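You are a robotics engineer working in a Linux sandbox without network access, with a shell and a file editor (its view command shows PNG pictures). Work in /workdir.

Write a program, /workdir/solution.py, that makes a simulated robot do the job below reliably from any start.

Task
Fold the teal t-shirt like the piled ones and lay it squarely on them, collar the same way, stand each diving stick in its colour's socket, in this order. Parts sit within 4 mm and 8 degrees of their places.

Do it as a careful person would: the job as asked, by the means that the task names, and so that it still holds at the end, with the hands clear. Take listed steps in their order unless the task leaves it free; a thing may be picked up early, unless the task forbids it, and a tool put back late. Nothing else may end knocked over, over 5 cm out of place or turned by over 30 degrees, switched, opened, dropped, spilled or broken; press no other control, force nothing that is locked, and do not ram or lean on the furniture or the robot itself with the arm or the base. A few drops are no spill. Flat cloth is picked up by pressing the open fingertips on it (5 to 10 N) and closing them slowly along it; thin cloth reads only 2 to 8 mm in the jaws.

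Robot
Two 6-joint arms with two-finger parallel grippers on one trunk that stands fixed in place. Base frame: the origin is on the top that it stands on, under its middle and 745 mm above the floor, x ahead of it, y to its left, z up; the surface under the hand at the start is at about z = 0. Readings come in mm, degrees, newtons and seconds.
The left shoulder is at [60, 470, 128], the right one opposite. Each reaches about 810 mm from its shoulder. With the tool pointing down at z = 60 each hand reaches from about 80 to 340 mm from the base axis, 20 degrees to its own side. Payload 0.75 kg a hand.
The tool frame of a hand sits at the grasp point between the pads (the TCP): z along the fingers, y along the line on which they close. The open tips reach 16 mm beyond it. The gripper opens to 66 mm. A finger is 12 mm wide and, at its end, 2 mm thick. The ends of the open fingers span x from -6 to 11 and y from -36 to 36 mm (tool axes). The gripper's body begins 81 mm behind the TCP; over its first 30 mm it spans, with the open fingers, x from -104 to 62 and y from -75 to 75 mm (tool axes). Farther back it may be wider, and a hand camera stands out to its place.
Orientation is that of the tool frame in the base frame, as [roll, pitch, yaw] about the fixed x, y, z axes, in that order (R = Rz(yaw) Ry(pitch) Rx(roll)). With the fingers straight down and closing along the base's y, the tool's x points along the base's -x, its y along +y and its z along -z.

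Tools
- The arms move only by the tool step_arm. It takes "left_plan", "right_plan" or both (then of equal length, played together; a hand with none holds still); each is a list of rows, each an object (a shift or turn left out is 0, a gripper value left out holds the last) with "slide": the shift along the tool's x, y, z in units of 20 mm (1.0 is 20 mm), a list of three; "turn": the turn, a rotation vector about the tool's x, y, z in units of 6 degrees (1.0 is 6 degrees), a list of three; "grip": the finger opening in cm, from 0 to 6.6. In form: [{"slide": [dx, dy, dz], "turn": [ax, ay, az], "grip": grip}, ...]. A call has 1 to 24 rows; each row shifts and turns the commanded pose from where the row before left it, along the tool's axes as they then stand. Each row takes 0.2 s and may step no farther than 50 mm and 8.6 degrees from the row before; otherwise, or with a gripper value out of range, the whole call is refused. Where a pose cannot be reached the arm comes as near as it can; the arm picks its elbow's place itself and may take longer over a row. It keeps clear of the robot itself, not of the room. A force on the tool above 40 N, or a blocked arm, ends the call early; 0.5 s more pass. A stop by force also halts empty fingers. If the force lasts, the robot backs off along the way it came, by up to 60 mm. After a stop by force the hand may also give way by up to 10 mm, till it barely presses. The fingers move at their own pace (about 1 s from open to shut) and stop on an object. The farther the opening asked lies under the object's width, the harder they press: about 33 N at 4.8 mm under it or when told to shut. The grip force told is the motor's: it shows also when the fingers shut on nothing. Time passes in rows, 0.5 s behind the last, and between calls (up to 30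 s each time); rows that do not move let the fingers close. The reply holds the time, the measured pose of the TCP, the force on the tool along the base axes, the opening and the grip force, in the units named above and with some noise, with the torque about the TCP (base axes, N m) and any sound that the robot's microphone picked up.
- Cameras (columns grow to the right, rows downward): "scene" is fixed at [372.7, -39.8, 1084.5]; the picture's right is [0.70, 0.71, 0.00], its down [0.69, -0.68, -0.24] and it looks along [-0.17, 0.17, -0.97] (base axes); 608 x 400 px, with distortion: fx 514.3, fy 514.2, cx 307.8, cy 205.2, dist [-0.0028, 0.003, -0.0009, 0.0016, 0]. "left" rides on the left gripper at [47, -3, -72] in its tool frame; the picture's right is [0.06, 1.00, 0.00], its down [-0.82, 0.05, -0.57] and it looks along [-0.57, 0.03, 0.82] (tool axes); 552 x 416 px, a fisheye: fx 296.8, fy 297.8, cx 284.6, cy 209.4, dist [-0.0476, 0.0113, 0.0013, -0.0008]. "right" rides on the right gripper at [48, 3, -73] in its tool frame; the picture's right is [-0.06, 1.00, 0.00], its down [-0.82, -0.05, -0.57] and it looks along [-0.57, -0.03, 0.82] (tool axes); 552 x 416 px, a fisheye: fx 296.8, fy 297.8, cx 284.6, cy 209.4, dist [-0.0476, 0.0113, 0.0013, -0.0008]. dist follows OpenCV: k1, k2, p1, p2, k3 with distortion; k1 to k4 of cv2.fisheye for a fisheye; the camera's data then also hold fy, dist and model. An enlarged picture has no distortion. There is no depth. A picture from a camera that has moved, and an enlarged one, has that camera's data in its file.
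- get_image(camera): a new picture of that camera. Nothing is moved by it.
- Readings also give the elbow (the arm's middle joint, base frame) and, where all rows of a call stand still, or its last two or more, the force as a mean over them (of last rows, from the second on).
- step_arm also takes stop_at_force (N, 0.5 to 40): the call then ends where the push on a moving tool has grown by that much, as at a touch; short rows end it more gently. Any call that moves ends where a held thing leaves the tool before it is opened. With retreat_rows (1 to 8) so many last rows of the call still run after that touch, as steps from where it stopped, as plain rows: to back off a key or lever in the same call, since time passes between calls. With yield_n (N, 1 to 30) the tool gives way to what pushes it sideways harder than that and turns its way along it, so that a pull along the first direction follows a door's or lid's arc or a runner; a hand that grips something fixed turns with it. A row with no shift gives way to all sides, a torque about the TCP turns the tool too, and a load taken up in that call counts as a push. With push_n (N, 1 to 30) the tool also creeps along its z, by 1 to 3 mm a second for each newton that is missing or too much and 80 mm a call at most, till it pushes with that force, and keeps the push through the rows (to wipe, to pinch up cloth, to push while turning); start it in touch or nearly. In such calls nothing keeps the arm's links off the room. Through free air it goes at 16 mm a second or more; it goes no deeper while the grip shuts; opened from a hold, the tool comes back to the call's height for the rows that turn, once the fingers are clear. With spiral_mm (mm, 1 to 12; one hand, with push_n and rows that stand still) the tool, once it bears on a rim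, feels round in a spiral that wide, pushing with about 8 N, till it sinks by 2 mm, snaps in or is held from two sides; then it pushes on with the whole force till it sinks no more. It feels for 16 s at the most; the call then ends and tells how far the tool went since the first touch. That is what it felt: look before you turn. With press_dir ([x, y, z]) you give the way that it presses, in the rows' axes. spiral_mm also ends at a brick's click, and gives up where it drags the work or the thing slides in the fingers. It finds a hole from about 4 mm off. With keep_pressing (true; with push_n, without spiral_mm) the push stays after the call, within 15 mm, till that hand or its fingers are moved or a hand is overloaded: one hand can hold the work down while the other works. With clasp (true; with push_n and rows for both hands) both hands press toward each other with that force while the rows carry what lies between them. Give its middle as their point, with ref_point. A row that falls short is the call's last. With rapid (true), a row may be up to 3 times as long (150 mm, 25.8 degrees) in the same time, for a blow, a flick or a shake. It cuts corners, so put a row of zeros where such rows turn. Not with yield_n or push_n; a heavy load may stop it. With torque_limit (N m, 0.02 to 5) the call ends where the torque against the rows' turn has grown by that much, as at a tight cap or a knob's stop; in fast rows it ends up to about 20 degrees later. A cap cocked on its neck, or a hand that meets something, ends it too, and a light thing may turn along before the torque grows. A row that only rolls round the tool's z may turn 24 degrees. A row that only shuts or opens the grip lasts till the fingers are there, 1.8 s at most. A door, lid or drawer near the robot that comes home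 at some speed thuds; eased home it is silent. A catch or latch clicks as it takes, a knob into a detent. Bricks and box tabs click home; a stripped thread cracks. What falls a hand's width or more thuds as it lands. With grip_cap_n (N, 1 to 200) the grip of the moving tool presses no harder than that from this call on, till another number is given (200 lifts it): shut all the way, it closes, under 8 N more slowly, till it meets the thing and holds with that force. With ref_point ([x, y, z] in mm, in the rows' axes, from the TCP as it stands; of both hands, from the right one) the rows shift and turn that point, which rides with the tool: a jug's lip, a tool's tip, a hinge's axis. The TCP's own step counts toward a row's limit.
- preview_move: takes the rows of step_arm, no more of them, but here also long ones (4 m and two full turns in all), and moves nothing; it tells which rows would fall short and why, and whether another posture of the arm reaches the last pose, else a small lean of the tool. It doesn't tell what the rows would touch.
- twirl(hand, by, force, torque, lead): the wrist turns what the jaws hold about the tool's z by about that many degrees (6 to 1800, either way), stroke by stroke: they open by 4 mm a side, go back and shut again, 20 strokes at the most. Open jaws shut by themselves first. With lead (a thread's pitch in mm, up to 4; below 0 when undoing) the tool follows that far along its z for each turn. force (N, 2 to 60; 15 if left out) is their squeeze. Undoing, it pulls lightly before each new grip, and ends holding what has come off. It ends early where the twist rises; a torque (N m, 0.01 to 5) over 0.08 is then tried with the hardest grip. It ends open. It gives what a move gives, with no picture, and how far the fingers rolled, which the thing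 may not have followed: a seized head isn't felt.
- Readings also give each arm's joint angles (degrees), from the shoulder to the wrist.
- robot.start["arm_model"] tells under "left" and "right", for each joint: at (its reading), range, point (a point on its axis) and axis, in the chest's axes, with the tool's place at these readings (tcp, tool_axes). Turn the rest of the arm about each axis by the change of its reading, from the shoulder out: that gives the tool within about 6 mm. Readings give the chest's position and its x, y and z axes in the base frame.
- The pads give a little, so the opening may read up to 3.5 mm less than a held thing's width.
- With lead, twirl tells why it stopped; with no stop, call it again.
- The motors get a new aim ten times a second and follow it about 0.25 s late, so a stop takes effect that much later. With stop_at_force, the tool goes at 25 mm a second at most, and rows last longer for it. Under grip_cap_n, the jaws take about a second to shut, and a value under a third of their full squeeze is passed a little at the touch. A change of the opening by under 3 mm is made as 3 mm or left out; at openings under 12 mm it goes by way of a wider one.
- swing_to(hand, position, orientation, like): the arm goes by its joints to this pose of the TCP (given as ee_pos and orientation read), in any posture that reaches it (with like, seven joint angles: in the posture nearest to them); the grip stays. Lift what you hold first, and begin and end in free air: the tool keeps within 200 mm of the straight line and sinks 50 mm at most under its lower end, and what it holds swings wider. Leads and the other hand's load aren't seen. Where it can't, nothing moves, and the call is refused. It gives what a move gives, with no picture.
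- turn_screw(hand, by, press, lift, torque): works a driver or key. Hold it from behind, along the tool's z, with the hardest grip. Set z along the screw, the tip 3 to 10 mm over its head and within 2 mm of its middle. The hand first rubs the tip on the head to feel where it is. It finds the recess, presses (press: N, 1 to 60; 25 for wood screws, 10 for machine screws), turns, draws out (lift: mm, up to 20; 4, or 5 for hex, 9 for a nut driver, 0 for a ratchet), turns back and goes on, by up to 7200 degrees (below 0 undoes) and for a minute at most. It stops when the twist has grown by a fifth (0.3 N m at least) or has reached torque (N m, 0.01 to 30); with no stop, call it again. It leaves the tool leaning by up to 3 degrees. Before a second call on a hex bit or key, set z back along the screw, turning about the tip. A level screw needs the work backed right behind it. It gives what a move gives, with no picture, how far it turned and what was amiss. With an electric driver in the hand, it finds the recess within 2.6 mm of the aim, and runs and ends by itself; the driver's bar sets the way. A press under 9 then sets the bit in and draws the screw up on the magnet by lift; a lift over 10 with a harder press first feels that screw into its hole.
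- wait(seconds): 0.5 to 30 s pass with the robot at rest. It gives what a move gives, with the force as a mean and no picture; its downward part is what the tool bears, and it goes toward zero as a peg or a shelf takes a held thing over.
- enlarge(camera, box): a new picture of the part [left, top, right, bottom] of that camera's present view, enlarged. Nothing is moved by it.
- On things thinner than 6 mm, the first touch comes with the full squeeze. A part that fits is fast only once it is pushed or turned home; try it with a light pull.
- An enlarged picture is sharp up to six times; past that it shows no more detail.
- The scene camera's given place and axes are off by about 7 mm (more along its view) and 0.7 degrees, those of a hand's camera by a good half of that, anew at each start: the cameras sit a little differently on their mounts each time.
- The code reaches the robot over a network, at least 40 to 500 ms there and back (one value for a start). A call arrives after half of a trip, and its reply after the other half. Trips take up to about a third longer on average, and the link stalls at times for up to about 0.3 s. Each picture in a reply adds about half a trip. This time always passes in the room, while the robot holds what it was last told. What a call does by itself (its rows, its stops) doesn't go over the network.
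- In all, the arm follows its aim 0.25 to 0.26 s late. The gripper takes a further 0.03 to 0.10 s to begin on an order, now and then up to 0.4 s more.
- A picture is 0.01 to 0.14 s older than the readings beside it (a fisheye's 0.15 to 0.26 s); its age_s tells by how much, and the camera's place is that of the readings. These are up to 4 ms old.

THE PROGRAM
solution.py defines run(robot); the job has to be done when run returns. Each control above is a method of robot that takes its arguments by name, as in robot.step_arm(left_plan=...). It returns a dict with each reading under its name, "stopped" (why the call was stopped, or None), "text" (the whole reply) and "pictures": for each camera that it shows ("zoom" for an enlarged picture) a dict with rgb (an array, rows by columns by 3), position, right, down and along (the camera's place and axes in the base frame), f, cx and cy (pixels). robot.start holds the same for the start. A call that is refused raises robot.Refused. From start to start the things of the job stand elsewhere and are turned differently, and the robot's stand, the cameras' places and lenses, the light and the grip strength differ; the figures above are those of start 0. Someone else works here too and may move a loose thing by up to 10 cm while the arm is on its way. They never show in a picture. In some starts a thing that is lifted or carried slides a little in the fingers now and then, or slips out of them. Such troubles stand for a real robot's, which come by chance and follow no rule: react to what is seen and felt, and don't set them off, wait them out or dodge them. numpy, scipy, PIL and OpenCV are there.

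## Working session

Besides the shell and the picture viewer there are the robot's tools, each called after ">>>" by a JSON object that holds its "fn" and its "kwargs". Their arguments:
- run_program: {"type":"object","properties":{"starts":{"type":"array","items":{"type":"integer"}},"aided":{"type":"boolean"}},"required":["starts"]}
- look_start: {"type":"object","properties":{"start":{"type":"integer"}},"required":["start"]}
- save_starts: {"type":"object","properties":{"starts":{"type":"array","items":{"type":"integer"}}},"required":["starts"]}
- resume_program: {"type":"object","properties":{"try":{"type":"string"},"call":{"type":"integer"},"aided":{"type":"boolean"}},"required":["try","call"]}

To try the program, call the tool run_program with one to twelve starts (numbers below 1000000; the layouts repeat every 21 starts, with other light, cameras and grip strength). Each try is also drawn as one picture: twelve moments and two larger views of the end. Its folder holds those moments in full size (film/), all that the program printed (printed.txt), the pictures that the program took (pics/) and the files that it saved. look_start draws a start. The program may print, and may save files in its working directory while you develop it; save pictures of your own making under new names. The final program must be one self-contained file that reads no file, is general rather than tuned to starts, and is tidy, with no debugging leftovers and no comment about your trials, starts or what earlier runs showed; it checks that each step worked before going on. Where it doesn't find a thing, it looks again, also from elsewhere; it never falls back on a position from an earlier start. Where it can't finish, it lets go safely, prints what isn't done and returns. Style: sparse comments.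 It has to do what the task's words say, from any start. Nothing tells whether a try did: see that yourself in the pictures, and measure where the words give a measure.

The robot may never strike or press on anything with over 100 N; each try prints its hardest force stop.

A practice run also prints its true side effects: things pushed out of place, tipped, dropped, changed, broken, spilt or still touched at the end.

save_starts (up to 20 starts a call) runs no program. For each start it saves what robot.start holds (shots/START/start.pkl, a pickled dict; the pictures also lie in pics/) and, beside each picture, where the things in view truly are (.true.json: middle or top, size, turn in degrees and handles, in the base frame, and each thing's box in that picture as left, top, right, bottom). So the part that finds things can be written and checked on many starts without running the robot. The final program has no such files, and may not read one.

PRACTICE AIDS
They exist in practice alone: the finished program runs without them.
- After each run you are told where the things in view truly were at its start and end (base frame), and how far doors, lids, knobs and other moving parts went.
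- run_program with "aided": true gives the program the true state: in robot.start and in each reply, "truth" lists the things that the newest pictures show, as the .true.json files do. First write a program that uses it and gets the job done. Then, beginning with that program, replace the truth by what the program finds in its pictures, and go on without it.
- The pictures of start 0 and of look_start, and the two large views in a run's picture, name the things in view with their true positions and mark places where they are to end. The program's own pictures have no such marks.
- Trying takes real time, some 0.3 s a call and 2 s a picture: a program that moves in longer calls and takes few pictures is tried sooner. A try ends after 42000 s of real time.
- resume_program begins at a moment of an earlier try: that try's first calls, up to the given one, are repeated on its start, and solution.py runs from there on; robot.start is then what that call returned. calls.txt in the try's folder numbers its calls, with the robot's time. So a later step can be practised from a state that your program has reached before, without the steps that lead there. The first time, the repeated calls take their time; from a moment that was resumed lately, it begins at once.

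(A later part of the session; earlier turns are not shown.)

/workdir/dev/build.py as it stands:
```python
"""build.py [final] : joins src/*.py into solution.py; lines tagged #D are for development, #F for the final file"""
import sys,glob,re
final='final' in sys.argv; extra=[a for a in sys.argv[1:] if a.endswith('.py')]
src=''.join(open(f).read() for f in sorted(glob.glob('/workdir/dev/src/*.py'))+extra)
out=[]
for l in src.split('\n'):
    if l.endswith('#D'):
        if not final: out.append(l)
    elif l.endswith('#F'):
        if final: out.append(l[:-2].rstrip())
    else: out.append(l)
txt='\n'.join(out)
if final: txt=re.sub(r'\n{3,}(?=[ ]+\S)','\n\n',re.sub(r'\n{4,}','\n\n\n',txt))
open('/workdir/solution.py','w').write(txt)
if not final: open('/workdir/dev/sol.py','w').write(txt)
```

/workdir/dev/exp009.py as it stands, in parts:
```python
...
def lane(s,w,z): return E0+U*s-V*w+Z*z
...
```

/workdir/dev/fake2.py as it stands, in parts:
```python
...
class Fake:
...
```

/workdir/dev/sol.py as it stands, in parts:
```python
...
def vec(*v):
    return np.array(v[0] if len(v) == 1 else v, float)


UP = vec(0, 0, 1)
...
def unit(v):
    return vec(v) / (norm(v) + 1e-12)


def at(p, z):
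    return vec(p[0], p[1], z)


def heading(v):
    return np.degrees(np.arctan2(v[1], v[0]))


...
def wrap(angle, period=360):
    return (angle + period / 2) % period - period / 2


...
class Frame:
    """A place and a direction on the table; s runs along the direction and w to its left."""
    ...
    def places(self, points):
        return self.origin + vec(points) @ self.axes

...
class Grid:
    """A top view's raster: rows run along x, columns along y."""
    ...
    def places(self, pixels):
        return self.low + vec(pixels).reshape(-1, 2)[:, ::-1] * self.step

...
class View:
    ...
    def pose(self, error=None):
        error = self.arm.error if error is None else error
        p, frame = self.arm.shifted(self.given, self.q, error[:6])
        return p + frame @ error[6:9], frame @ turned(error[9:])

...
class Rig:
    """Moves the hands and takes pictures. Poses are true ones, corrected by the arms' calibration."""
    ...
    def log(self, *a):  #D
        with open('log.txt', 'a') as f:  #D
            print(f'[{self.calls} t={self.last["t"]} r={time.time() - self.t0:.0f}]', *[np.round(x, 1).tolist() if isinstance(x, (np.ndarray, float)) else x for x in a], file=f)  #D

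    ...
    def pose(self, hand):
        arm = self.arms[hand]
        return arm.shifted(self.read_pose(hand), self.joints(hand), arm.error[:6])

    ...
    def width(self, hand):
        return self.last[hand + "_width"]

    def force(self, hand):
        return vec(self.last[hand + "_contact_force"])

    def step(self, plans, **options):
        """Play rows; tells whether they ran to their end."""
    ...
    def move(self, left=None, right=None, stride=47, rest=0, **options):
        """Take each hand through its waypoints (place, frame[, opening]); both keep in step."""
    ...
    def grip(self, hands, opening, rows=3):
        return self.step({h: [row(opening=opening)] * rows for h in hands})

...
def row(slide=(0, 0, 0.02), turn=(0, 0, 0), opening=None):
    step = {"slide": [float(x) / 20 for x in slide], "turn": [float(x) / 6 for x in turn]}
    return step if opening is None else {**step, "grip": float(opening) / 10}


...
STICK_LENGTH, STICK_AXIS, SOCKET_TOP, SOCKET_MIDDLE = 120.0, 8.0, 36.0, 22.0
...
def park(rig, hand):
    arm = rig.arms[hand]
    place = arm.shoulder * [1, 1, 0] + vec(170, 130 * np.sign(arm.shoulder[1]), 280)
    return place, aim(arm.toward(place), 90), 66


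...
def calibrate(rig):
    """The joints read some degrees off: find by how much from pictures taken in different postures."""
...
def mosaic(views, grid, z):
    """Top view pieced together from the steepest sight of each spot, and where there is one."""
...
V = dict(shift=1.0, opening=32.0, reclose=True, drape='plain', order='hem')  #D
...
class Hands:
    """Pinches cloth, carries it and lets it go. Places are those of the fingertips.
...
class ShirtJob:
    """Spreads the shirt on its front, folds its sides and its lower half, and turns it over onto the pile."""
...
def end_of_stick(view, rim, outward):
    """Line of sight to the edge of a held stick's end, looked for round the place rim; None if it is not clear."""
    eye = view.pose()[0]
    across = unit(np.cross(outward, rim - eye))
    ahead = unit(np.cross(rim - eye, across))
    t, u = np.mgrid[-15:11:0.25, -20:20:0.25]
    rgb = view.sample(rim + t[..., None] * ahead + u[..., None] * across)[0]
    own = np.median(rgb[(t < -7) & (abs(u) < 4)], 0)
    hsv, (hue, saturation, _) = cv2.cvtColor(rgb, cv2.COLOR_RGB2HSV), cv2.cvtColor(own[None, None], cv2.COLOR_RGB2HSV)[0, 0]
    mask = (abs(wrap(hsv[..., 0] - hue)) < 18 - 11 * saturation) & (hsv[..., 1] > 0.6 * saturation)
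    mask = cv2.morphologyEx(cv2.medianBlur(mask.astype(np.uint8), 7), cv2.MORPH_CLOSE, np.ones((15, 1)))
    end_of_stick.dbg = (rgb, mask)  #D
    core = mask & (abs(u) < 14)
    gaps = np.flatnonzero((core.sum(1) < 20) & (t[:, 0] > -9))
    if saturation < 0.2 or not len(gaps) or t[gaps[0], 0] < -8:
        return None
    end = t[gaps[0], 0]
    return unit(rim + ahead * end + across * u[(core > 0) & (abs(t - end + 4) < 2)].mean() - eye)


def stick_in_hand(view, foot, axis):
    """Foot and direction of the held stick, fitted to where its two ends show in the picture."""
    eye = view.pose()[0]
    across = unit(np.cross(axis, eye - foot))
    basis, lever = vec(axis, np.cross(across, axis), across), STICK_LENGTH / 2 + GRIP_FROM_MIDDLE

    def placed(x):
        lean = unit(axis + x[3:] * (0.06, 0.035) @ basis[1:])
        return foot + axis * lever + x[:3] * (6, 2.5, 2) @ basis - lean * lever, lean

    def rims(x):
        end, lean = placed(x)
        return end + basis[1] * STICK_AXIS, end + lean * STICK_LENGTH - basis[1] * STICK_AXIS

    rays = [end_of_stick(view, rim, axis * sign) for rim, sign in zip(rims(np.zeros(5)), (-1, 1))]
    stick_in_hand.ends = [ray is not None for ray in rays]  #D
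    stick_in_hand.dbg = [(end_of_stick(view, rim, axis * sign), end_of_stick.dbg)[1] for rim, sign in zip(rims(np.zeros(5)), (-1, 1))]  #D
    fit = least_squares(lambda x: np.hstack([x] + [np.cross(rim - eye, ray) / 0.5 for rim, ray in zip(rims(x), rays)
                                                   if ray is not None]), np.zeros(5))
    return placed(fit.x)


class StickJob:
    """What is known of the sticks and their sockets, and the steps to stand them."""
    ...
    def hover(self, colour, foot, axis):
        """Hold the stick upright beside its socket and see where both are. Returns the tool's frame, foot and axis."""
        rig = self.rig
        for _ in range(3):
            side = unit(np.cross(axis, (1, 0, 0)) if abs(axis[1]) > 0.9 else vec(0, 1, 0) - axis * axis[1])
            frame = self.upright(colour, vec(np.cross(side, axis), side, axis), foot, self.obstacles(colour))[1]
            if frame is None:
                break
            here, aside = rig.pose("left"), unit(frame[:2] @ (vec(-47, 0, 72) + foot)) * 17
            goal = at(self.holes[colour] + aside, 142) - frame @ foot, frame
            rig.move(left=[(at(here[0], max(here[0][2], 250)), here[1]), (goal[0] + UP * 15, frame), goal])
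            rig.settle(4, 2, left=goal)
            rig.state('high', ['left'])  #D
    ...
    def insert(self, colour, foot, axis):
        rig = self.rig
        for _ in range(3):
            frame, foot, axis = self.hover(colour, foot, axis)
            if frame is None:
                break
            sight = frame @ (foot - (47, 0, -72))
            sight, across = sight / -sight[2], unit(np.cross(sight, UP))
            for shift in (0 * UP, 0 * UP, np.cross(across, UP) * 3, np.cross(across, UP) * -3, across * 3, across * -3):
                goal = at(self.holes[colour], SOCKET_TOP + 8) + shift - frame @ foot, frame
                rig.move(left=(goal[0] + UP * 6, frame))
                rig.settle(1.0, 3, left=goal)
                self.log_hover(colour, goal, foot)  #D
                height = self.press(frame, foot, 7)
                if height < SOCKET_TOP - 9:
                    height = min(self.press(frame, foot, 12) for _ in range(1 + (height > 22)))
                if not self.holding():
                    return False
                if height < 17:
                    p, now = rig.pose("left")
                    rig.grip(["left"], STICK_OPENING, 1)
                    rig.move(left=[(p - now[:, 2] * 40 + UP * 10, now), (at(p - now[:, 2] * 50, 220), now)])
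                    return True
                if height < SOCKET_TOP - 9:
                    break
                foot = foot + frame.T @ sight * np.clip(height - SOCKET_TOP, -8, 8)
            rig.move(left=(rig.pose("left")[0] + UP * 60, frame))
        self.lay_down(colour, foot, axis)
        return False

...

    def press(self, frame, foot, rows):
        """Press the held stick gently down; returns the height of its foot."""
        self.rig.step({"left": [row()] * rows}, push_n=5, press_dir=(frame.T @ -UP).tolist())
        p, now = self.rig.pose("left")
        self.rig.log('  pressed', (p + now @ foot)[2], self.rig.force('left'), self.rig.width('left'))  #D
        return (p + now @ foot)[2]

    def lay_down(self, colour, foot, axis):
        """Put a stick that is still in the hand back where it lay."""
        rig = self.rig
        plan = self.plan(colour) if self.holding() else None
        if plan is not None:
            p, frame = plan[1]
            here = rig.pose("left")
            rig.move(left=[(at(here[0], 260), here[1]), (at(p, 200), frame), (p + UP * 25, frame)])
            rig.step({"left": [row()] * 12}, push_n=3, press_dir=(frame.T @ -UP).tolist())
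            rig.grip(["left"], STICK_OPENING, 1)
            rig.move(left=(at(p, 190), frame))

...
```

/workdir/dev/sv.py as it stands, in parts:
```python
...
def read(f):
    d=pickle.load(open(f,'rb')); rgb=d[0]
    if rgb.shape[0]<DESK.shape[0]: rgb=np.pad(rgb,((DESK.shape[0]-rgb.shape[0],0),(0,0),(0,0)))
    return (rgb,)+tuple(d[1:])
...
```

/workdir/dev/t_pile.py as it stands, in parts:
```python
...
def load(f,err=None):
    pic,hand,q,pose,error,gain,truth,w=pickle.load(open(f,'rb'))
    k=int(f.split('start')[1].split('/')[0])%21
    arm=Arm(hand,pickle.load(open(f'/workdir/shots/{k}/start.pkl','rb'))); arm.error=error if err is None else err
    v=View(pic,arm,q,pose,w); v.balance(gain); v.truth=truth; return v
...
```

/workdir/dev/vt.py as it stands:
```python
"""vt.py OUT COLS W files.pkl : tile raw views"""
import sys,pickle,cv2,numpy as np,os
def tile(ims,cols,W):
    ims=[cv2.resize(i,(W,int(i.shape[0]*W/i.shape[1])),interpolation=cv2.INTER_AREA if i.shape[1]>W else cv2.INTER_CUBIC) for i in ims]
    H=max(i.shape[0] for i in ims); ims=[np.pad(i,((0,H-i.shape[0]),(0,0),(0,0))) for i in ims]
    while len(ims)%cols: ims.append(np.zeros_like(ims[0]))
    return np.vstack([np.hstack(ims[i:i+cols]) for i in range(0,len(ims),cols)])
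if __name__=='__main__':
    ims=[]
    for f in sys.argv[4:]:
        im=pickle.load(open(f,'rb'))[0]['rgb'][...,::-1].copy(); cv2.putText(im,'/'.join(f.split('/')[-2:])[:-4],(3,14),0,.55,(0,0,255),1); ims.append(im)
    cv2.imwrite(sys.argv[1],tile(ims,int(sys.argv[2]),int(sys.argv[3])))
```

View /workdir/dev/t.png

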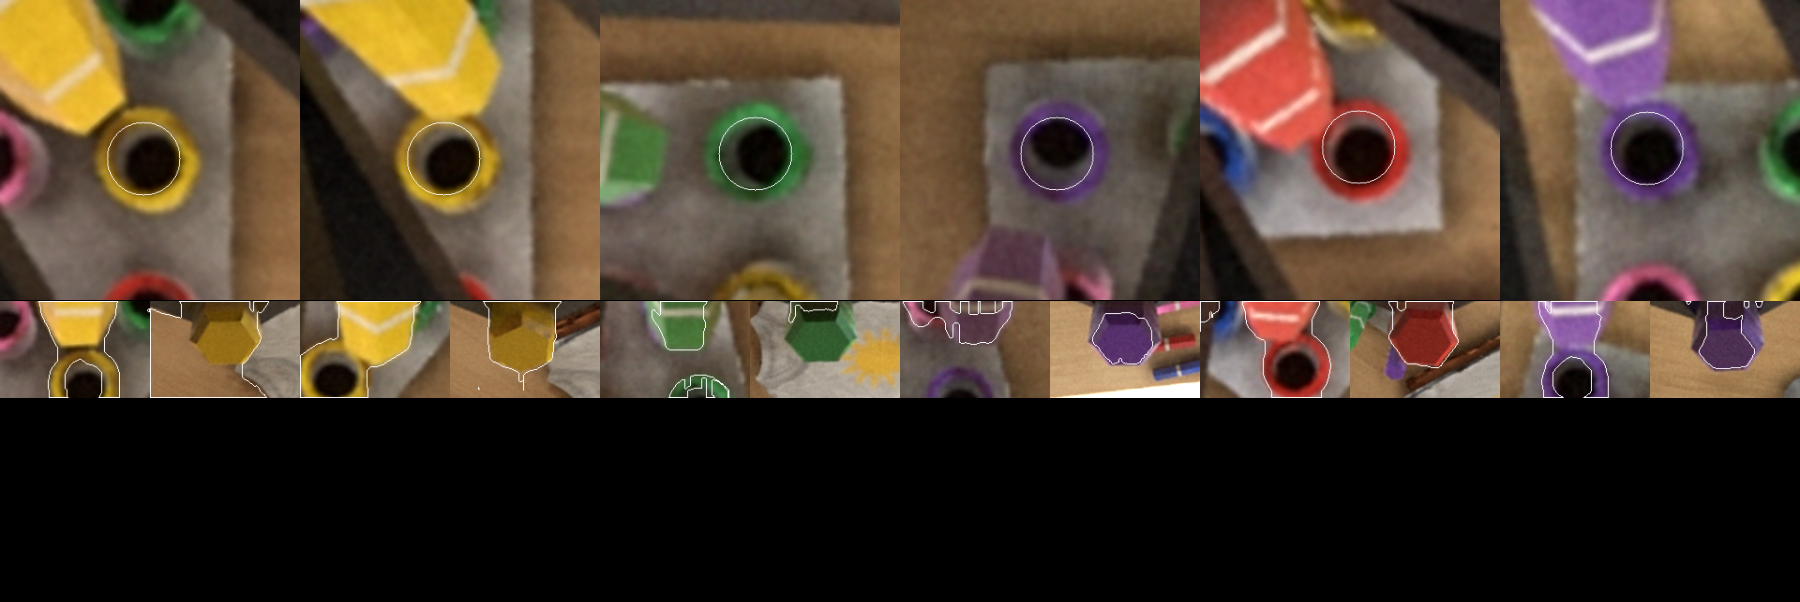

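```bash
cd /workdir/dev; python - <<'EOF'
p='src/f_sticks.py'; s=open(p).read()
s=s.replace('''    own = np.median(rgb[(t < -7) & (abs(u) < 4)], 0)
''','''    inner = rgb[(abs(t + 7.5) < 4.5) & (abs(u) < 4)]
    own = np.median(inner[np.ptp(inner, axis=1) >= np.median(np.ptp(inner, axis=1))], 0)
''')
s=s.replace("gaps = np.flatnonzero((core.sum(1) < 20) & (t[:, 0] > -9))\n    if saturation < 0.2 or not len(gaps) or t[gaps[0], 0] < -8:","gaps = np.flatnonzero((core.sum(1) < 20) & (t[:, 0] > t[core[:48].sum(1).argmax(), 0]))\n    if saturation < 0.2 or not len(gaps) or gaps[0] < 20:")
s=s.replace("side = unit(np.cross(axis, (1, 0, 0)) if abs(axis[1]) > 0.9 else vec(0, 1, 0) - axis * axis[1])","side = unit(vec(0, 1, 0) - axis * axis[1])")
s=s.replace('''                height = self.press(frame, foot, 7)
                if height < SOCKET_TOP - 9:
                    height = min(self.press(frame, foot, 12) for _ in range(1 + (height > 22)))
''','''                height = self.press(frame, foot)
''')
a=s.index('    def press('); b=s.index('    def lay_down(')
s=s[:a]+'''    def press(self, frame, foot):
        """Press the held stick gently down till it sinks no more; returns the height of its foot."""
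        height = np.inf
        for _ in range(5):
            self.rig.step({"left": [row()] * 8}, push_n=5, press_dir=(frame.T @ -UP).tolist())
            p, now = self.rig.pose("left")
            before, height = height, (p + now @ foot)[2]
            self.rig.log('  pressed', height, self.rig.force('left'), self.rig.width('left'))  #D
            if height < 9 or height > before - 2:
                break
        return height

'''+s[b:]
open(p,'w').write(s)
EOF
cat > src/z_main.py <<'EOF'


# ---------------------------------------------------------------- the job

def stand_clear(rig):
    """Open the fingers and take both hands out of the way."""
    for hand in ("right", "left"):
        p, frame = rig.pose(hand)
        if rig.width(hand) < 30:
            rig.grip([hand], 40, 1)
        rig.move(**{hand: [(at(p, max(p[2], 240)), frame), park(rig, hand)]})


def run(robot):
    rig, marks, shirt = Rig(robot), {}, None
    V.update(VARIANTS.get(int(os.getcwd().split('start')[-1]) % 21, {})); rig.log(V)  #D
    for part in ("t-shirt", "diving sticks"):
        try:
            marks = marks or calibrate(rig)
            if part == "t-shirt":
                shirt = ShirtJob(rig, marks)
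                shirt.run()
            else:
                StickJob(rig, marks, shirt and shirt.pile).run()
        except (Trouble, robot.Refused) as trouble:
            rig.log('TROUBLE', trouble)  #D
            print(f"Not done ({part}): {trouble}")
        except Exception as e:  #D
            import traceback; rig.log(traceback.format_exc()); print('EXC', repr(e)[:100], [(x.name, x.lineno) for x in traceback.extract_tb(e.__traceback__)][-2:])  #D
        stand_clear(rig)
    rig.log('END', [(n, t.get('centre'), t.get('tilt')) for n, t in rig.truth.items()])  #D


VARIANTS = {k: dict(shift=s, opening=o, reclose=r, drape=d, order=z) for k, (s, o, r, d, z) in {  #D
    1: (1, 32, True, 'plain', 'hem'), 2: (0, 32, False, 'long', 'hem'), 6: (1, 32, False, 'sway', 'sleeve'),  #D
    9: (0, 40, True, 'plain', 'hem'), 10: (1, 26, True, 'long', 'sleeve'), 14: (0, 32, False, 'sway', 'hem'),  #D
    16: (1, 40, False, 'plain', 'sleeve'), 18: (0, 26, True, 'long', 'hem'), 19: (1, 32, True, 'sway', 'hem'),  #D
    17: (0, 32, False, 'plain', 'sleeve'), 3: (1, 32, False, 'long', 'hem'), 12: (0, 32, True, 'sway', 'hem')}.items()}  #D
EOF
cat > fake3.py <<'EOF'
"""fake3.py K.. : dry run of the whole job with a staged polygon for the cloth"""
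import sys,os,inspect; sys.path.insert(0,'/workdir/dev')
import sol; from sol import *
from fake2 import Fake
def go(k):
    d=f'/tmp/fake_start{k}'; os.system(f'rm -rf {d}'); os.makedirs(d); os.chdir(d); f=Fake(k); f.start['truth']=[]
    t=f.T['teal t-shirt']; c=vec(t['centre'][:2]); F=Frame(c,heading(vec(t['neck'][:2])-c))
    f.poly=F.places([(135,0),(60,80),(-60,100),(-120,60),(-120,-30),(-60,-80),(70,-70)]); f.cloth=lambda s:s.poly; f.folds=0
    sym=lambda h:h+[(s,-w) for s,w in h[::-1]]; neck=[(410,47),(403,25),(400,0.1)]
    def release(self,hands,opening):
        st={x.function:x.frame for x in inspect.stack()}; job=st['run' if 'spread' not in st else 'spread'].f_locals.get('self') or [x.frame.f_locals['self'] for x in inspect.stack() if x.function=='run'][0]
        if 'draw_out' in st: f.poly=job.bed.places([(15,0),(-200,65),(-410,75),(-440,-10),(-280,-55),(-275,-105),(-45,-50)])
        elif 'lay_by_diagonal' in st: f.poly=job.slant.places([(-22,0),(425,0),(440,170),(360,220),(330,160),(112,270)])
        elif 'lay_by_hem' in st: f.poly=job.lane.places(sym([(0,150),(230,150),(221,192),(320,230),(368,140),(385,100)]+neck))
        elif 'fold_in' in st:
            f.folds+=1; hem=f.folds>=4 or (f.folds>=2 and V['order']=='hem'); sl=f.folds>=4 or (f.folds>=2 and not hem)
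            if f.folds%2==0: f.poly=job.lane.places(sym([(0,82 if hem else 150)]+([(390,90)] if sl else [(230,150),(221,192),(320,230),(368,140),(385,100)])+neck))
        elif 'fold_half' in st: f.poly=job.lane.places(sym([(188,88),(390,90)]+neck))
        elif 'turn_onto_pile' in st: f.poly=job.pile.places([(410-s,w) for s,w in sym([(188,88),(390,90)]+neck)]); f.done=True
        old(self,hands,opening)
    Hands.release=release
    gi=f.get_image; f.get_image=lambda camera:{'pictures':gi(camera)['pictures']}
    if 'sticks' not in sys.argv: StickJob.run=lambda s:None
    else: ShirtJob.run=lambda s:None; f.cloth=None; ShirtJob.look=lambda s,x=None:type('B',(),{'views':[]})
    sol.run(f); print(k,'end',f.c['t'],getattr(f,'done',0),flush=True)
old=Hands.release
if __name__=='__main__':
    for k in [int(a) for a in sys.argv[1:] if a.isdigit()]: go(k)
EOF
python build.py; python t_stick.py; time python fake3.py 1; cat /tmp/fake_start1/log.txt | cut -c1-220
```

```text
27 yellow fit 0.69 [False, True] mouth-hole [ 2.5 -1.9] est [-2.5  1.9] 48.7 true [-4. -1.] 47.0 tilt 0.3 1 cam dir [0.8 0.6] -180.0
27 yellow fit 0.72 [True, True] mouth-hole [ 2.5 -2. ] est [1.6 2.4] 50.2 true [-3.  1.] 49.0 tilt 2.7 3 cam dir [0.7 0.7] -180.0
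27 green fit 0.67 [True, True] mouth-hole [0.9 1.4] est [-3.3 -2.8] 47.3 true [-2.2 -3.2] 47.0 tilt 0.9 1 cam dir [0.2 1. ] -178.0
27 purple fit 0.75 [True, True] mouth-hole [1.2 2. ] est [ 2.1 -2.4] 48.3 true [ 2.1 -3.3] 49.0 tilt 1.4 0 cam dir [-1.   0.2] -178.0
27 red fit 0.49 [False, True] mouth-hole [-0.8  2.5] est [ 0.8 -2.4] 48.7 true [-3.1 -5.7] 47.0 tilt 0.5 0 cam dir [0.8 0.6] -178.0
12 purple fit 0.72 [False, True] mouth-hole [-0.6 -1.1] est [0.7 0.6] 40.9 true [-1. -3.] 49.0 tilt 0.9 1 cam dir [1.  0.3] -180.0
EXC KeyError("local variable ''self'' is not defined") [('transport', 875), ('release', 11)]
1 end 175.2 0
[0 t=0.0 r=0] {'shift': 1, 'opening': 32, 'reclose': True, 'drape': 'plain', 'order': 'hem'}
[33 t=45.8 r=8] calibrated {'left': 45, 'right': 43} [-0.2, 0.2, 0.0, -0.1, -0.2, -0.0, 0.5, -0.6, 0.2, -0.0, -0.0, -0.0] [-0.2, 0.0, -0.1, 0.1, 0.0, -0.1, -0.5, 0.3, -0.5, 0.0, 0.0, 0.0] res 0.2
[38 t=53.9 r=8] survey left 2 area 43100 cut 0
[38 t=53.9 r=8] pile [216.3, 40.1] 4.3 227.2 191.5 None
[43 t=60.0 r=8] survey right 2 area 34256 cut 0
[43 t=60.0 r=9] lane [160.0, -320.0] 21.0 edge 562.0 [28, 50, 30, 77, 7, 11, 46, 56, 19, 49, 108, 46]
[43 t=60.0 r=9] bed [360.0, -170.0] 90.0 [53, 106, 216, 72, 152, 41, 47, 45]
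[43 t=60.0 r=9] slant [230.0, -425.0] 55.0 [63, 85, 92, 70, 113, 83, 73, 85, 86, 39, 51]
[43 t=60.0 r=9] DRAW OUT [346.6, -370.7] -60.1 [np.float64(0.0), np.float64(0.0)] [np.float64(-0.12), np.float64(-0.23)]
[45 t=63.7 r=9]   hover right edge off 2.8 shift [0.0, 0.0]
[46 t=64.8 r=9]    want right [334.0, -350.0, 2.0] at [334.0, -350.0, 2.0]
[47 t=67.3 r=9] shut r:[334, -350, 2] F[0, 0, 0] w3 g0.0 
[48 t=68.4 r=9] shut again r:[334, -350, 4] F[0, 0, 0] w3 g0.0 
[49 t=72.5 r=9] carried r:[375, -585, 497] F[0, 0, 0] w3 g0.0 
[50 t=76.6 r=9] carried r:[365, -165, 15] F[0, 0, 0] w3 g0.0 
[56 t=82.6 r=10] survey right 2 area 48052 cut 0
[56 t=82.6 r=10] DIAGONAL [363.7, -159.9] [362.7, -606.9] 404.0
[56 t=82.6 r=10]   plan left cost 13.0 n 18 dips [50, 50, 46, 51, 56, 62, 62, 68, 68, 68, 68, 68, 68, 68, 68, 68, 62, 56]
[56 t=82.6 r=10]   plan right cost 5.8 n 18 dips [90, 90, 90, 90, 90, 90, 90, 90, 90, 90, 90, 90, 90, 90, 90, 80, 80, 80]
[58 t=85.9 r=10]   hover right edge off 2.0 shift [1.0, 0.0]
[60 t=89.2 r=10]   hover left edge off 4.0 shift [2.0, 2.0]
[61 t=90.3 r=10]    want left [368.0, -180.0, 7.8] at [368.0, -180.0, 7.8]
[62 t=92.8 r=10] shut l:[368, -180, 1] F[0, 1, 0] w3 g0.0 
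[63 t=93.9 r=10] shut again l:[368, -179, 2] F[0, 1, 0] w3 g0.0 
[63 t=93.9 r=10]    want right [361.0, -592.0, 2.0] at [361.0, -592.0, 2.0]
[64 t=96.4 r=10] shut r:[361, -592, 2] F[0, 0, 0] w3 g0.0 
[65 t=97.5 r=10] shut again r:[361, -592, 4] F[0, 0, 0] w3 g0.0 
[66 t=102.2 r=10] carried l:[245, 58, 335] F[0, 1, 0] w3 g0.0 r:[13, -273, 335] F[0, 0, 0] w3 g0.0 
[67 t=105.1 r=11] carried l:[462, -94, 25] F[0, 1, 0] w3 g0.0 r:[230, -425, 25] F[0, 0, 0] w3 g0.0 
[67 t=105.1 r=11]    goal [461.8, -94.0, 25.0] [230.0, -425.0, 25.0]
[76 t=115.5 r=11] survey right 3 area 85568 cut 0
[76 t=115.5 r=11] collar None 2.4 square 28.7 area 85568.0
[76 t=115.5 r=11] HEM [75.3, -178.0] [217.7, -438.6] 296.9 half 134.5
[76 t=115.5 r=11]   plan left cost 34.1 n 23 dips [70, 70, 70, 62, 62, 56, 50, 44, 38, 30, 20, 19, 5, 20, 30, 44, 50, 56, 62, 70, 70, 70, 70]
[76 t=115.5 r=12]   plan right cost 19.0 n 23 dips [90, 90, 90, 90, 90, 90, 90, 90, 70, 70, 50, 30, 30, 30, 50, 70, 90, 90, 90, 90, 90, 90, 90]
[78 t=120.0 r=12]   hover right edge off 4.0 shift [-1.0, 0.0]
[80 t=123.5 r=12]   hover left edge off -2.0 shift [4.0, 0.0]
[81 t=124.6 r=12]    want left [96.0, -184.0, 5.1] at [96.0, -184.0, 5.1]
[82 t=127.1 r=12] shut l:[110, -176, 1] F[0, 1, 0] w3 g0.0 
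[83 t=128.2 r=12] shut again l:[110, -176, 3] F[0, 1, 0] w3 g0.0 
[83 t=128.2 r=12]    want right [219.0, -416.0, 2.0] at [219.0, -416.0, 2.0]
[84 t=130.7 r=12] shut r:[233, -408, 2] F[0, 0, 0] w3 g0.0 
[85 t=131.8 r=12] shut again r:[233, -408, 4] F[0, 0, 0] w3 g0.0 
[87 t=138.2 r=12] carried l:[513, -40, 450] F[0, 1, 0] w3 g0.0 r:[610, -291, 450] F[0, 0, 0] w3 g0.0 
[88 t=142.7 r=12] carried l:[130, -187, 22] F[0, 1, 0] w3 g0.0 r:[227, -438, 22] F[0, 0, 0] w3 g0.0 
[88 t=142.7 r=12]    goal [130.5, -187.3, 22.0] [226.9, -438.4, 22.0]
[99 t=158.2 r=13] survey right 4 area 133224 cut 0
[99 t=158.2 r=13] collar (array([ 542.12945043, -172.35933511]), 20.530285445668497, np.float64(407.12312390113556), np.float64(21.036143155650873)) 0.4 square 20.8 area 133224.0
[99 t=158.2 r=13]   body [158.8, -317.8] 20.8 reach 25.0
[99 t=158.2 r=13] FOLD 1 at 13.5 133.7 line 77.7 free 40.0
[99 t=158.2 r=13]   plan right cost 0.1 n 5 dips [90, 90, 90, 90, 90]
[101 t=160.3 r=13]   hover right edge off 2.0 shift [2.0, -1.0]
[102 t=161.4 r=13]    want right [126.0, -189.0, 2.0] at [126.0, -189.0, 2.0]
[103 t=163.9 r=13] shut r:[132, -204, 2] F[0, 0, 0] w3 g0.0 
[104 t=165.0 r=13] shut again r:[132, -204, 4] F[0, 0, 0] w3 g0.0 
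[105 t=166.7 r=13] carried r:[158, -278, 29] F[0, 0, 0] w3 g0.0 
[105 t=166.7 r=13]    goal [158.1, -277.8, 24.0]
[105 t=166.7 r=13] Traceback (most recent call last):
  File "/workdir/dev/sol.py", line 1577, in run
    shirt.run()
    ~~~~~~~~~^^
  File "/workdir/dev/sol.py", line 1239, in run
    body = self.fold_half(self.fold_sides(self.spread()))
                          ~~~~~~~~~~~~~~~^^^^^^^^^^^^^^^
  File "/workdir/dev/sol.py", line 1177, in fold_sides
    self.fold_in(body, *fold)
    ~~~~~~~~~~~~^^^^^^^^^^^^^
  File "/workdir/dev/sol.py", line 1159, in fold_in
    self.hands.transport(self.shirt, {"right": (edge, body.angle - side * 90)}, [arc], opening, base, stride=28)
    ~~~~~~~~~~~~~~~~~~~~^^^^^^^^^^^^^^^^^^^^^^^^^^^^^^^^^^^^^^^^^^^^^^^^^^^^^^^^^^^^^^^^^^^^^^^^^^^^^^^^^^^^^^^^
  File "/workdir/dev/sol.py", line 875, in transport
    self.release(list(grips), opening * 0.75)
    ~~~~~~~~~~~~^^^^^^^^^^^^^^^^^^^^^^^^^^^^^
  File "/workdir/dev/fake3.py", line 11, in release
    st={x.function:x.frame for x in inspect.stack()}; job=st['run' if 'spread' not in st else 'spread'].f_locals.get('self') or [x.frame.f_locals['self'] for x in inspect.stack() if x.function=='run'][0]
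                                                                                                                                 ~~~~~~~~~~~~~~~~^^^^^^^^
KeyError: "local variable ''self'' is not defined"

[110 t=175.2 r=13] END []
real	0m13.717s
user	0m22.085s
sys	0m0.633s
```

```bash
cd /workdir/dev; python - <<'EOF'
p='src/f_sticks.py'; s=open(p).read()
a=s.index("    inner = rgb[(abs(t + 7.5)"); b=s.index("def stick_in_hand(")
s=s[:a]+'''    inner = (abs(t + 7.5) < 4.5) & (abs(u) < 4)
    inner &= np.ptp(rgb, axis=2) >= np.median(np.ptp(rgb[inner], axis=1))
    hue, saturation, _ = cv2.cvtColor(np.median(rgb[inner], 0)[None, None], cv2.COLOR_RGB2HSV)[0, 0]
    hsv = cv2.cvtColor(rgb, cv2.COLOR_RGB2HSV)
    like = (abs(wrap(hsv[..., 0] - hue)) < 18 - 11 * saturation) & (hsv[..., 1] > 0.6 * saturation) & (abs(u) < 16)
    like = cv2.morphologyEx(cv2.medianBlur(like.astype(np.uint8), 7), cv2.MORPH_OPEN, np.ones((1, 17)))
    labels = cv2.connectedComponents(cv2.morphologyEx(like, cv2.MORPH_CLOSE, np.ones((11, 1))))[1]
    body = labels == 1 + np.bincount(labels[inner], minlength=2)[1:].argmax()
    end_of_stick.dbg = (rgb, body)  #D
    end = t[body].max(initial=-15)
    if saturation < 0.2 or not -10 < end < 9 or not (body & (t < end - 4)).any():
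        return None
    return unit(rim + ahead * end + across * u[body & (abs(t - end + 4) < 2)].mean() - eye)


'''+s[b:]
open(p,'w').write(s)
p='fake3.py'; s=open(p).read()
s=s.replace("job=st['run' if 'spread' not in st else 'spread'].f_locals.get('self') or [x.frame.f_locals['self'] for x in inspect.stack() if x.function=='run'][0]","job=st['run'].f_locals['shirt']")
open(p,'w').write(s)
EOF
python build.py; python t_stick.py; python fake3.py 1; cat /tmp/fake_start1/log.txt | grep -vE "shut|want|hover|goal" | tail -n +24 | cut -c1-200
python - <<'EOF'
import sys,glob; sys.path.insert(0,'/workdir/dev')
from sol import *
from t_pile import load
from vt import tile
ims=[]
for k in (42,59,62,45):
    vs=[load(f) for f in sorted(glob.glob(f'/workdir/runs/012_start{k}/v*.pkl'))[:22]]
    g=Grid((-400,-900),(700,900),4.0); rgb,seen=mosaic(vs,g,0); im=np.clip(rgb*1.2,0,255).astype(np.uint8)[...,::-1].copy()
    for x in (-200,-100,0): cv2.line(im,(0,(x+400)//4),(40,(x+400)//4),(0,0,255))
    ims.append(im)
cv2.imwrite('/workdir/dev/t.png',tile(ims,2,800))
EOF
```

```text
27 yellow fit 0.69 [False, True] mouth-hole [ 2.5 -1.9] est [-2.5  1.9] 48.4 true [-4. -1.] 47.0 tilt 0.3 1 cam dir [0.8 0.6] -180.0
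27 yellow fit 0.72 [True, True] mouth-hole [ 2.5 -2. ] est [1.9 1.7] 50.2 true [-3.  1.] 49.0 tilt 2.8 3 cam dir [0.7 0.7] -180.0
27 green fit 0.67 [True, True] mouth-hole [0.9 1.4] est [-3.3 -3.1] 47.0 true [-2.2 -3.2] 47.0 tilt 1.0 1 cam dir [0.2 1. ] -178.0
27 purple fit 0.75 [True, True] mouth-hole [1.2 2. ] est [ 2.2 -3.4] 48.0 true [ 2.1 -3.3] 49.0 tilt 1.6 0 cam dir [-1.   0.2] -178.0
27 red fit 0.49 [False, True] mouth-hole [-0.8  2.5] est [ 0.8 -2.4] 48.7 true [-3.1 -5.7] 47.0 tilt 0.5 0 cam dir [0.8 0.6] -178.0
12 purple fit 0.72 [False, False] mouth-hole [-0.6 -1.1] est [0.6 1.1] 46.0 true [-1. -3.] 49.0 tilt 0.0 1 cam dir [1.  0.3] -180.0
1 end 283.0 True
[88 t=142.7 r=12] carried l:[130, -187, 22] F[0, 1, 0] w3 g0.0 r:[227, -438, 22] F[0, 0, 0] w3 g0.0 
[99 t=158.2 r=12] survey right 4 area 133224 cut 0
[99 t=158.2 r=12] collar (array([ 542.12945043, -172.35933511]), 20.530285445668497, np.float64(407.12312390113556), np.float64(21.036143155650873)) 0.4 square 20.8 area 133224.0
[99 t=158.2 r=12]   body [158.8, -317.8] 20.8 reach 25.0
[99 t=158.2 r=12] FOLD 1 at 13.5 133.7 line 77.7 free 40.0
[99 t=158.2 r=12]   plan right cost 0.1 n 5 dips [90, 90, 90, 90, 90]
[105 t=166.7 r=12] carried r:[158, -278, 29] F[0, 0, 0] w3 g0.0 
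[107 t=168.9 r=12] FOLD -1 at 15.0 -138.5 line -82.3 free 40.2
[107 t=168.9 r=12]   plan right cost 0.3 n 5 dips [90, 90, 90, 90, 90]
[113 t=177.0 r=13] carried r:[188, -352, 29] F[0, 0, 0] w3 g0.0 
[119 t=182.6 r=13] survey right 2 area 117712 cut 0
[119 t=182.6 r=13]   follow [410.0, -1.2] 0.2 0.4
[119 t=182.6 r=13]   sides [(87, -91), (101, -104), (114, -117), (127, -130), (140, -144), (202, -205), (219, -222), (214, -217), (130, -131)] s 0.3 409.3
[119 t=182.6 r=13] FOLD 1 at 314.8 213.1 line 88.0 free 109.1
[119 t=182.6 r=13]   plan right cost 0.2 n 8 dips [90, 90, 90, 90, 90, 90, 90, 90]
[125 t=192.5 r=13] carried r:[461, -227, 29] F[0, 0, 0] w3 g0.0 
[127 t=194.7 r=13] FOLD -1 at 314.1 -214.5 line -88.0 free 110.5
[127 t=194.7 r=13]   plan right cost 0.2 n 8 dips [90, 90, 90, 90, 90, 90, 90, 90]
[133 t=204.2 r=13] carried r:[445, -186, 29] F[0, 0, 0] w3 g0.0 
[139 t=210.4 r=13] survey right 2 area 69664 cut 0
[139 t=210.4 r=13]   follow [409.9, 0.0] -0.2 0.6
[139 t=210.4 r=13]   sides [(81, -82), (82, -83), (83, -85), (83, -85), (84, -86), (85, -87), (86, -88), (88, -89), (88, -89)] s 0.2 410.0
[139 t=210.4 r=13] HALF 17.2 64.9 -0.7 to 347.8
[139 t=210.4 r=14]   plan left cost 9.7 n 12 dips [50, 50, 50, 50, 50, 50, 50, 50, 50, 50, 50, 50]
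[139 t=210.4 r=14]   plan right cost 0.8 n 12 dips [80, 80, 80, 80, 80, 80, 80, 80, 80, 80, 80, 80]
[149 t=229.0 r=14] carried l:[461, -135, 37] F[0, 1, 0] w3 g0.0 r:[507, -256, 37] F[0, 0, 0] w3 g0.0 
[154 t=237.8 r=14] survey right 1 area 38412 cut 0
[154 t=237.8 r=14]   follow [410.0, -0.5] 0.1 0.5
[154 t=237.8 r=14]   sides [(86, -88), (87, -89), (88, -89), (88, -89), (89, -89)] s 188.6 409.9
[159 t=243.7 r=14] survey left 2 area 43484 cut 0
[159 t=243.7 r=14] pile [215.9, 39.5] 4.2 228.6 192.4 None
[160 t=245.8 r=14] TRANSFER 208.9 67.6 0.3
[160 t=245.8 r=15]   plan left cost 15.6 n 21 dips [56, 56, 56, 50, 44, 38, 30, 44, 56, 62, 62, 62, 62, 62, 62, 62, 62, 62, 62, 62, 62]
[160 t=245.8 r=15]   plan right cost 6.0 n 21 dips [80, 80, 80, 80, 80, 80, 80, 80, 80, 80, 80, 80, 70, 70, 70, 70, 80, 80, 80, 80, 80]
[171 t=266.9 r=16] carried l:[112, 100, 285] F[0, 1, 0] w3 g0.0 r:[121, -35, 285] F[0, 0, 0] w3 g0.0 
[172 t=269.6 r=16] carried l:[299, 114, 72] F[0, 1, 0] w3 g0.0 r:[309, -21, 72] F[0, 0, 0] w3 g0.0 
[177 t=276.8 r=16] survey left 1 area 30264 cut 0
[177 t=276.8 r=16] RESULT [110.8, 14.5] 0.0 192.2 157.3 s 11.5 207.8 w -66.2 94.2 collar [9.8, 15.2]
[177 t=276.8 r=16]    TRUE None None
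[181 t=283.0 r=16] END []
```

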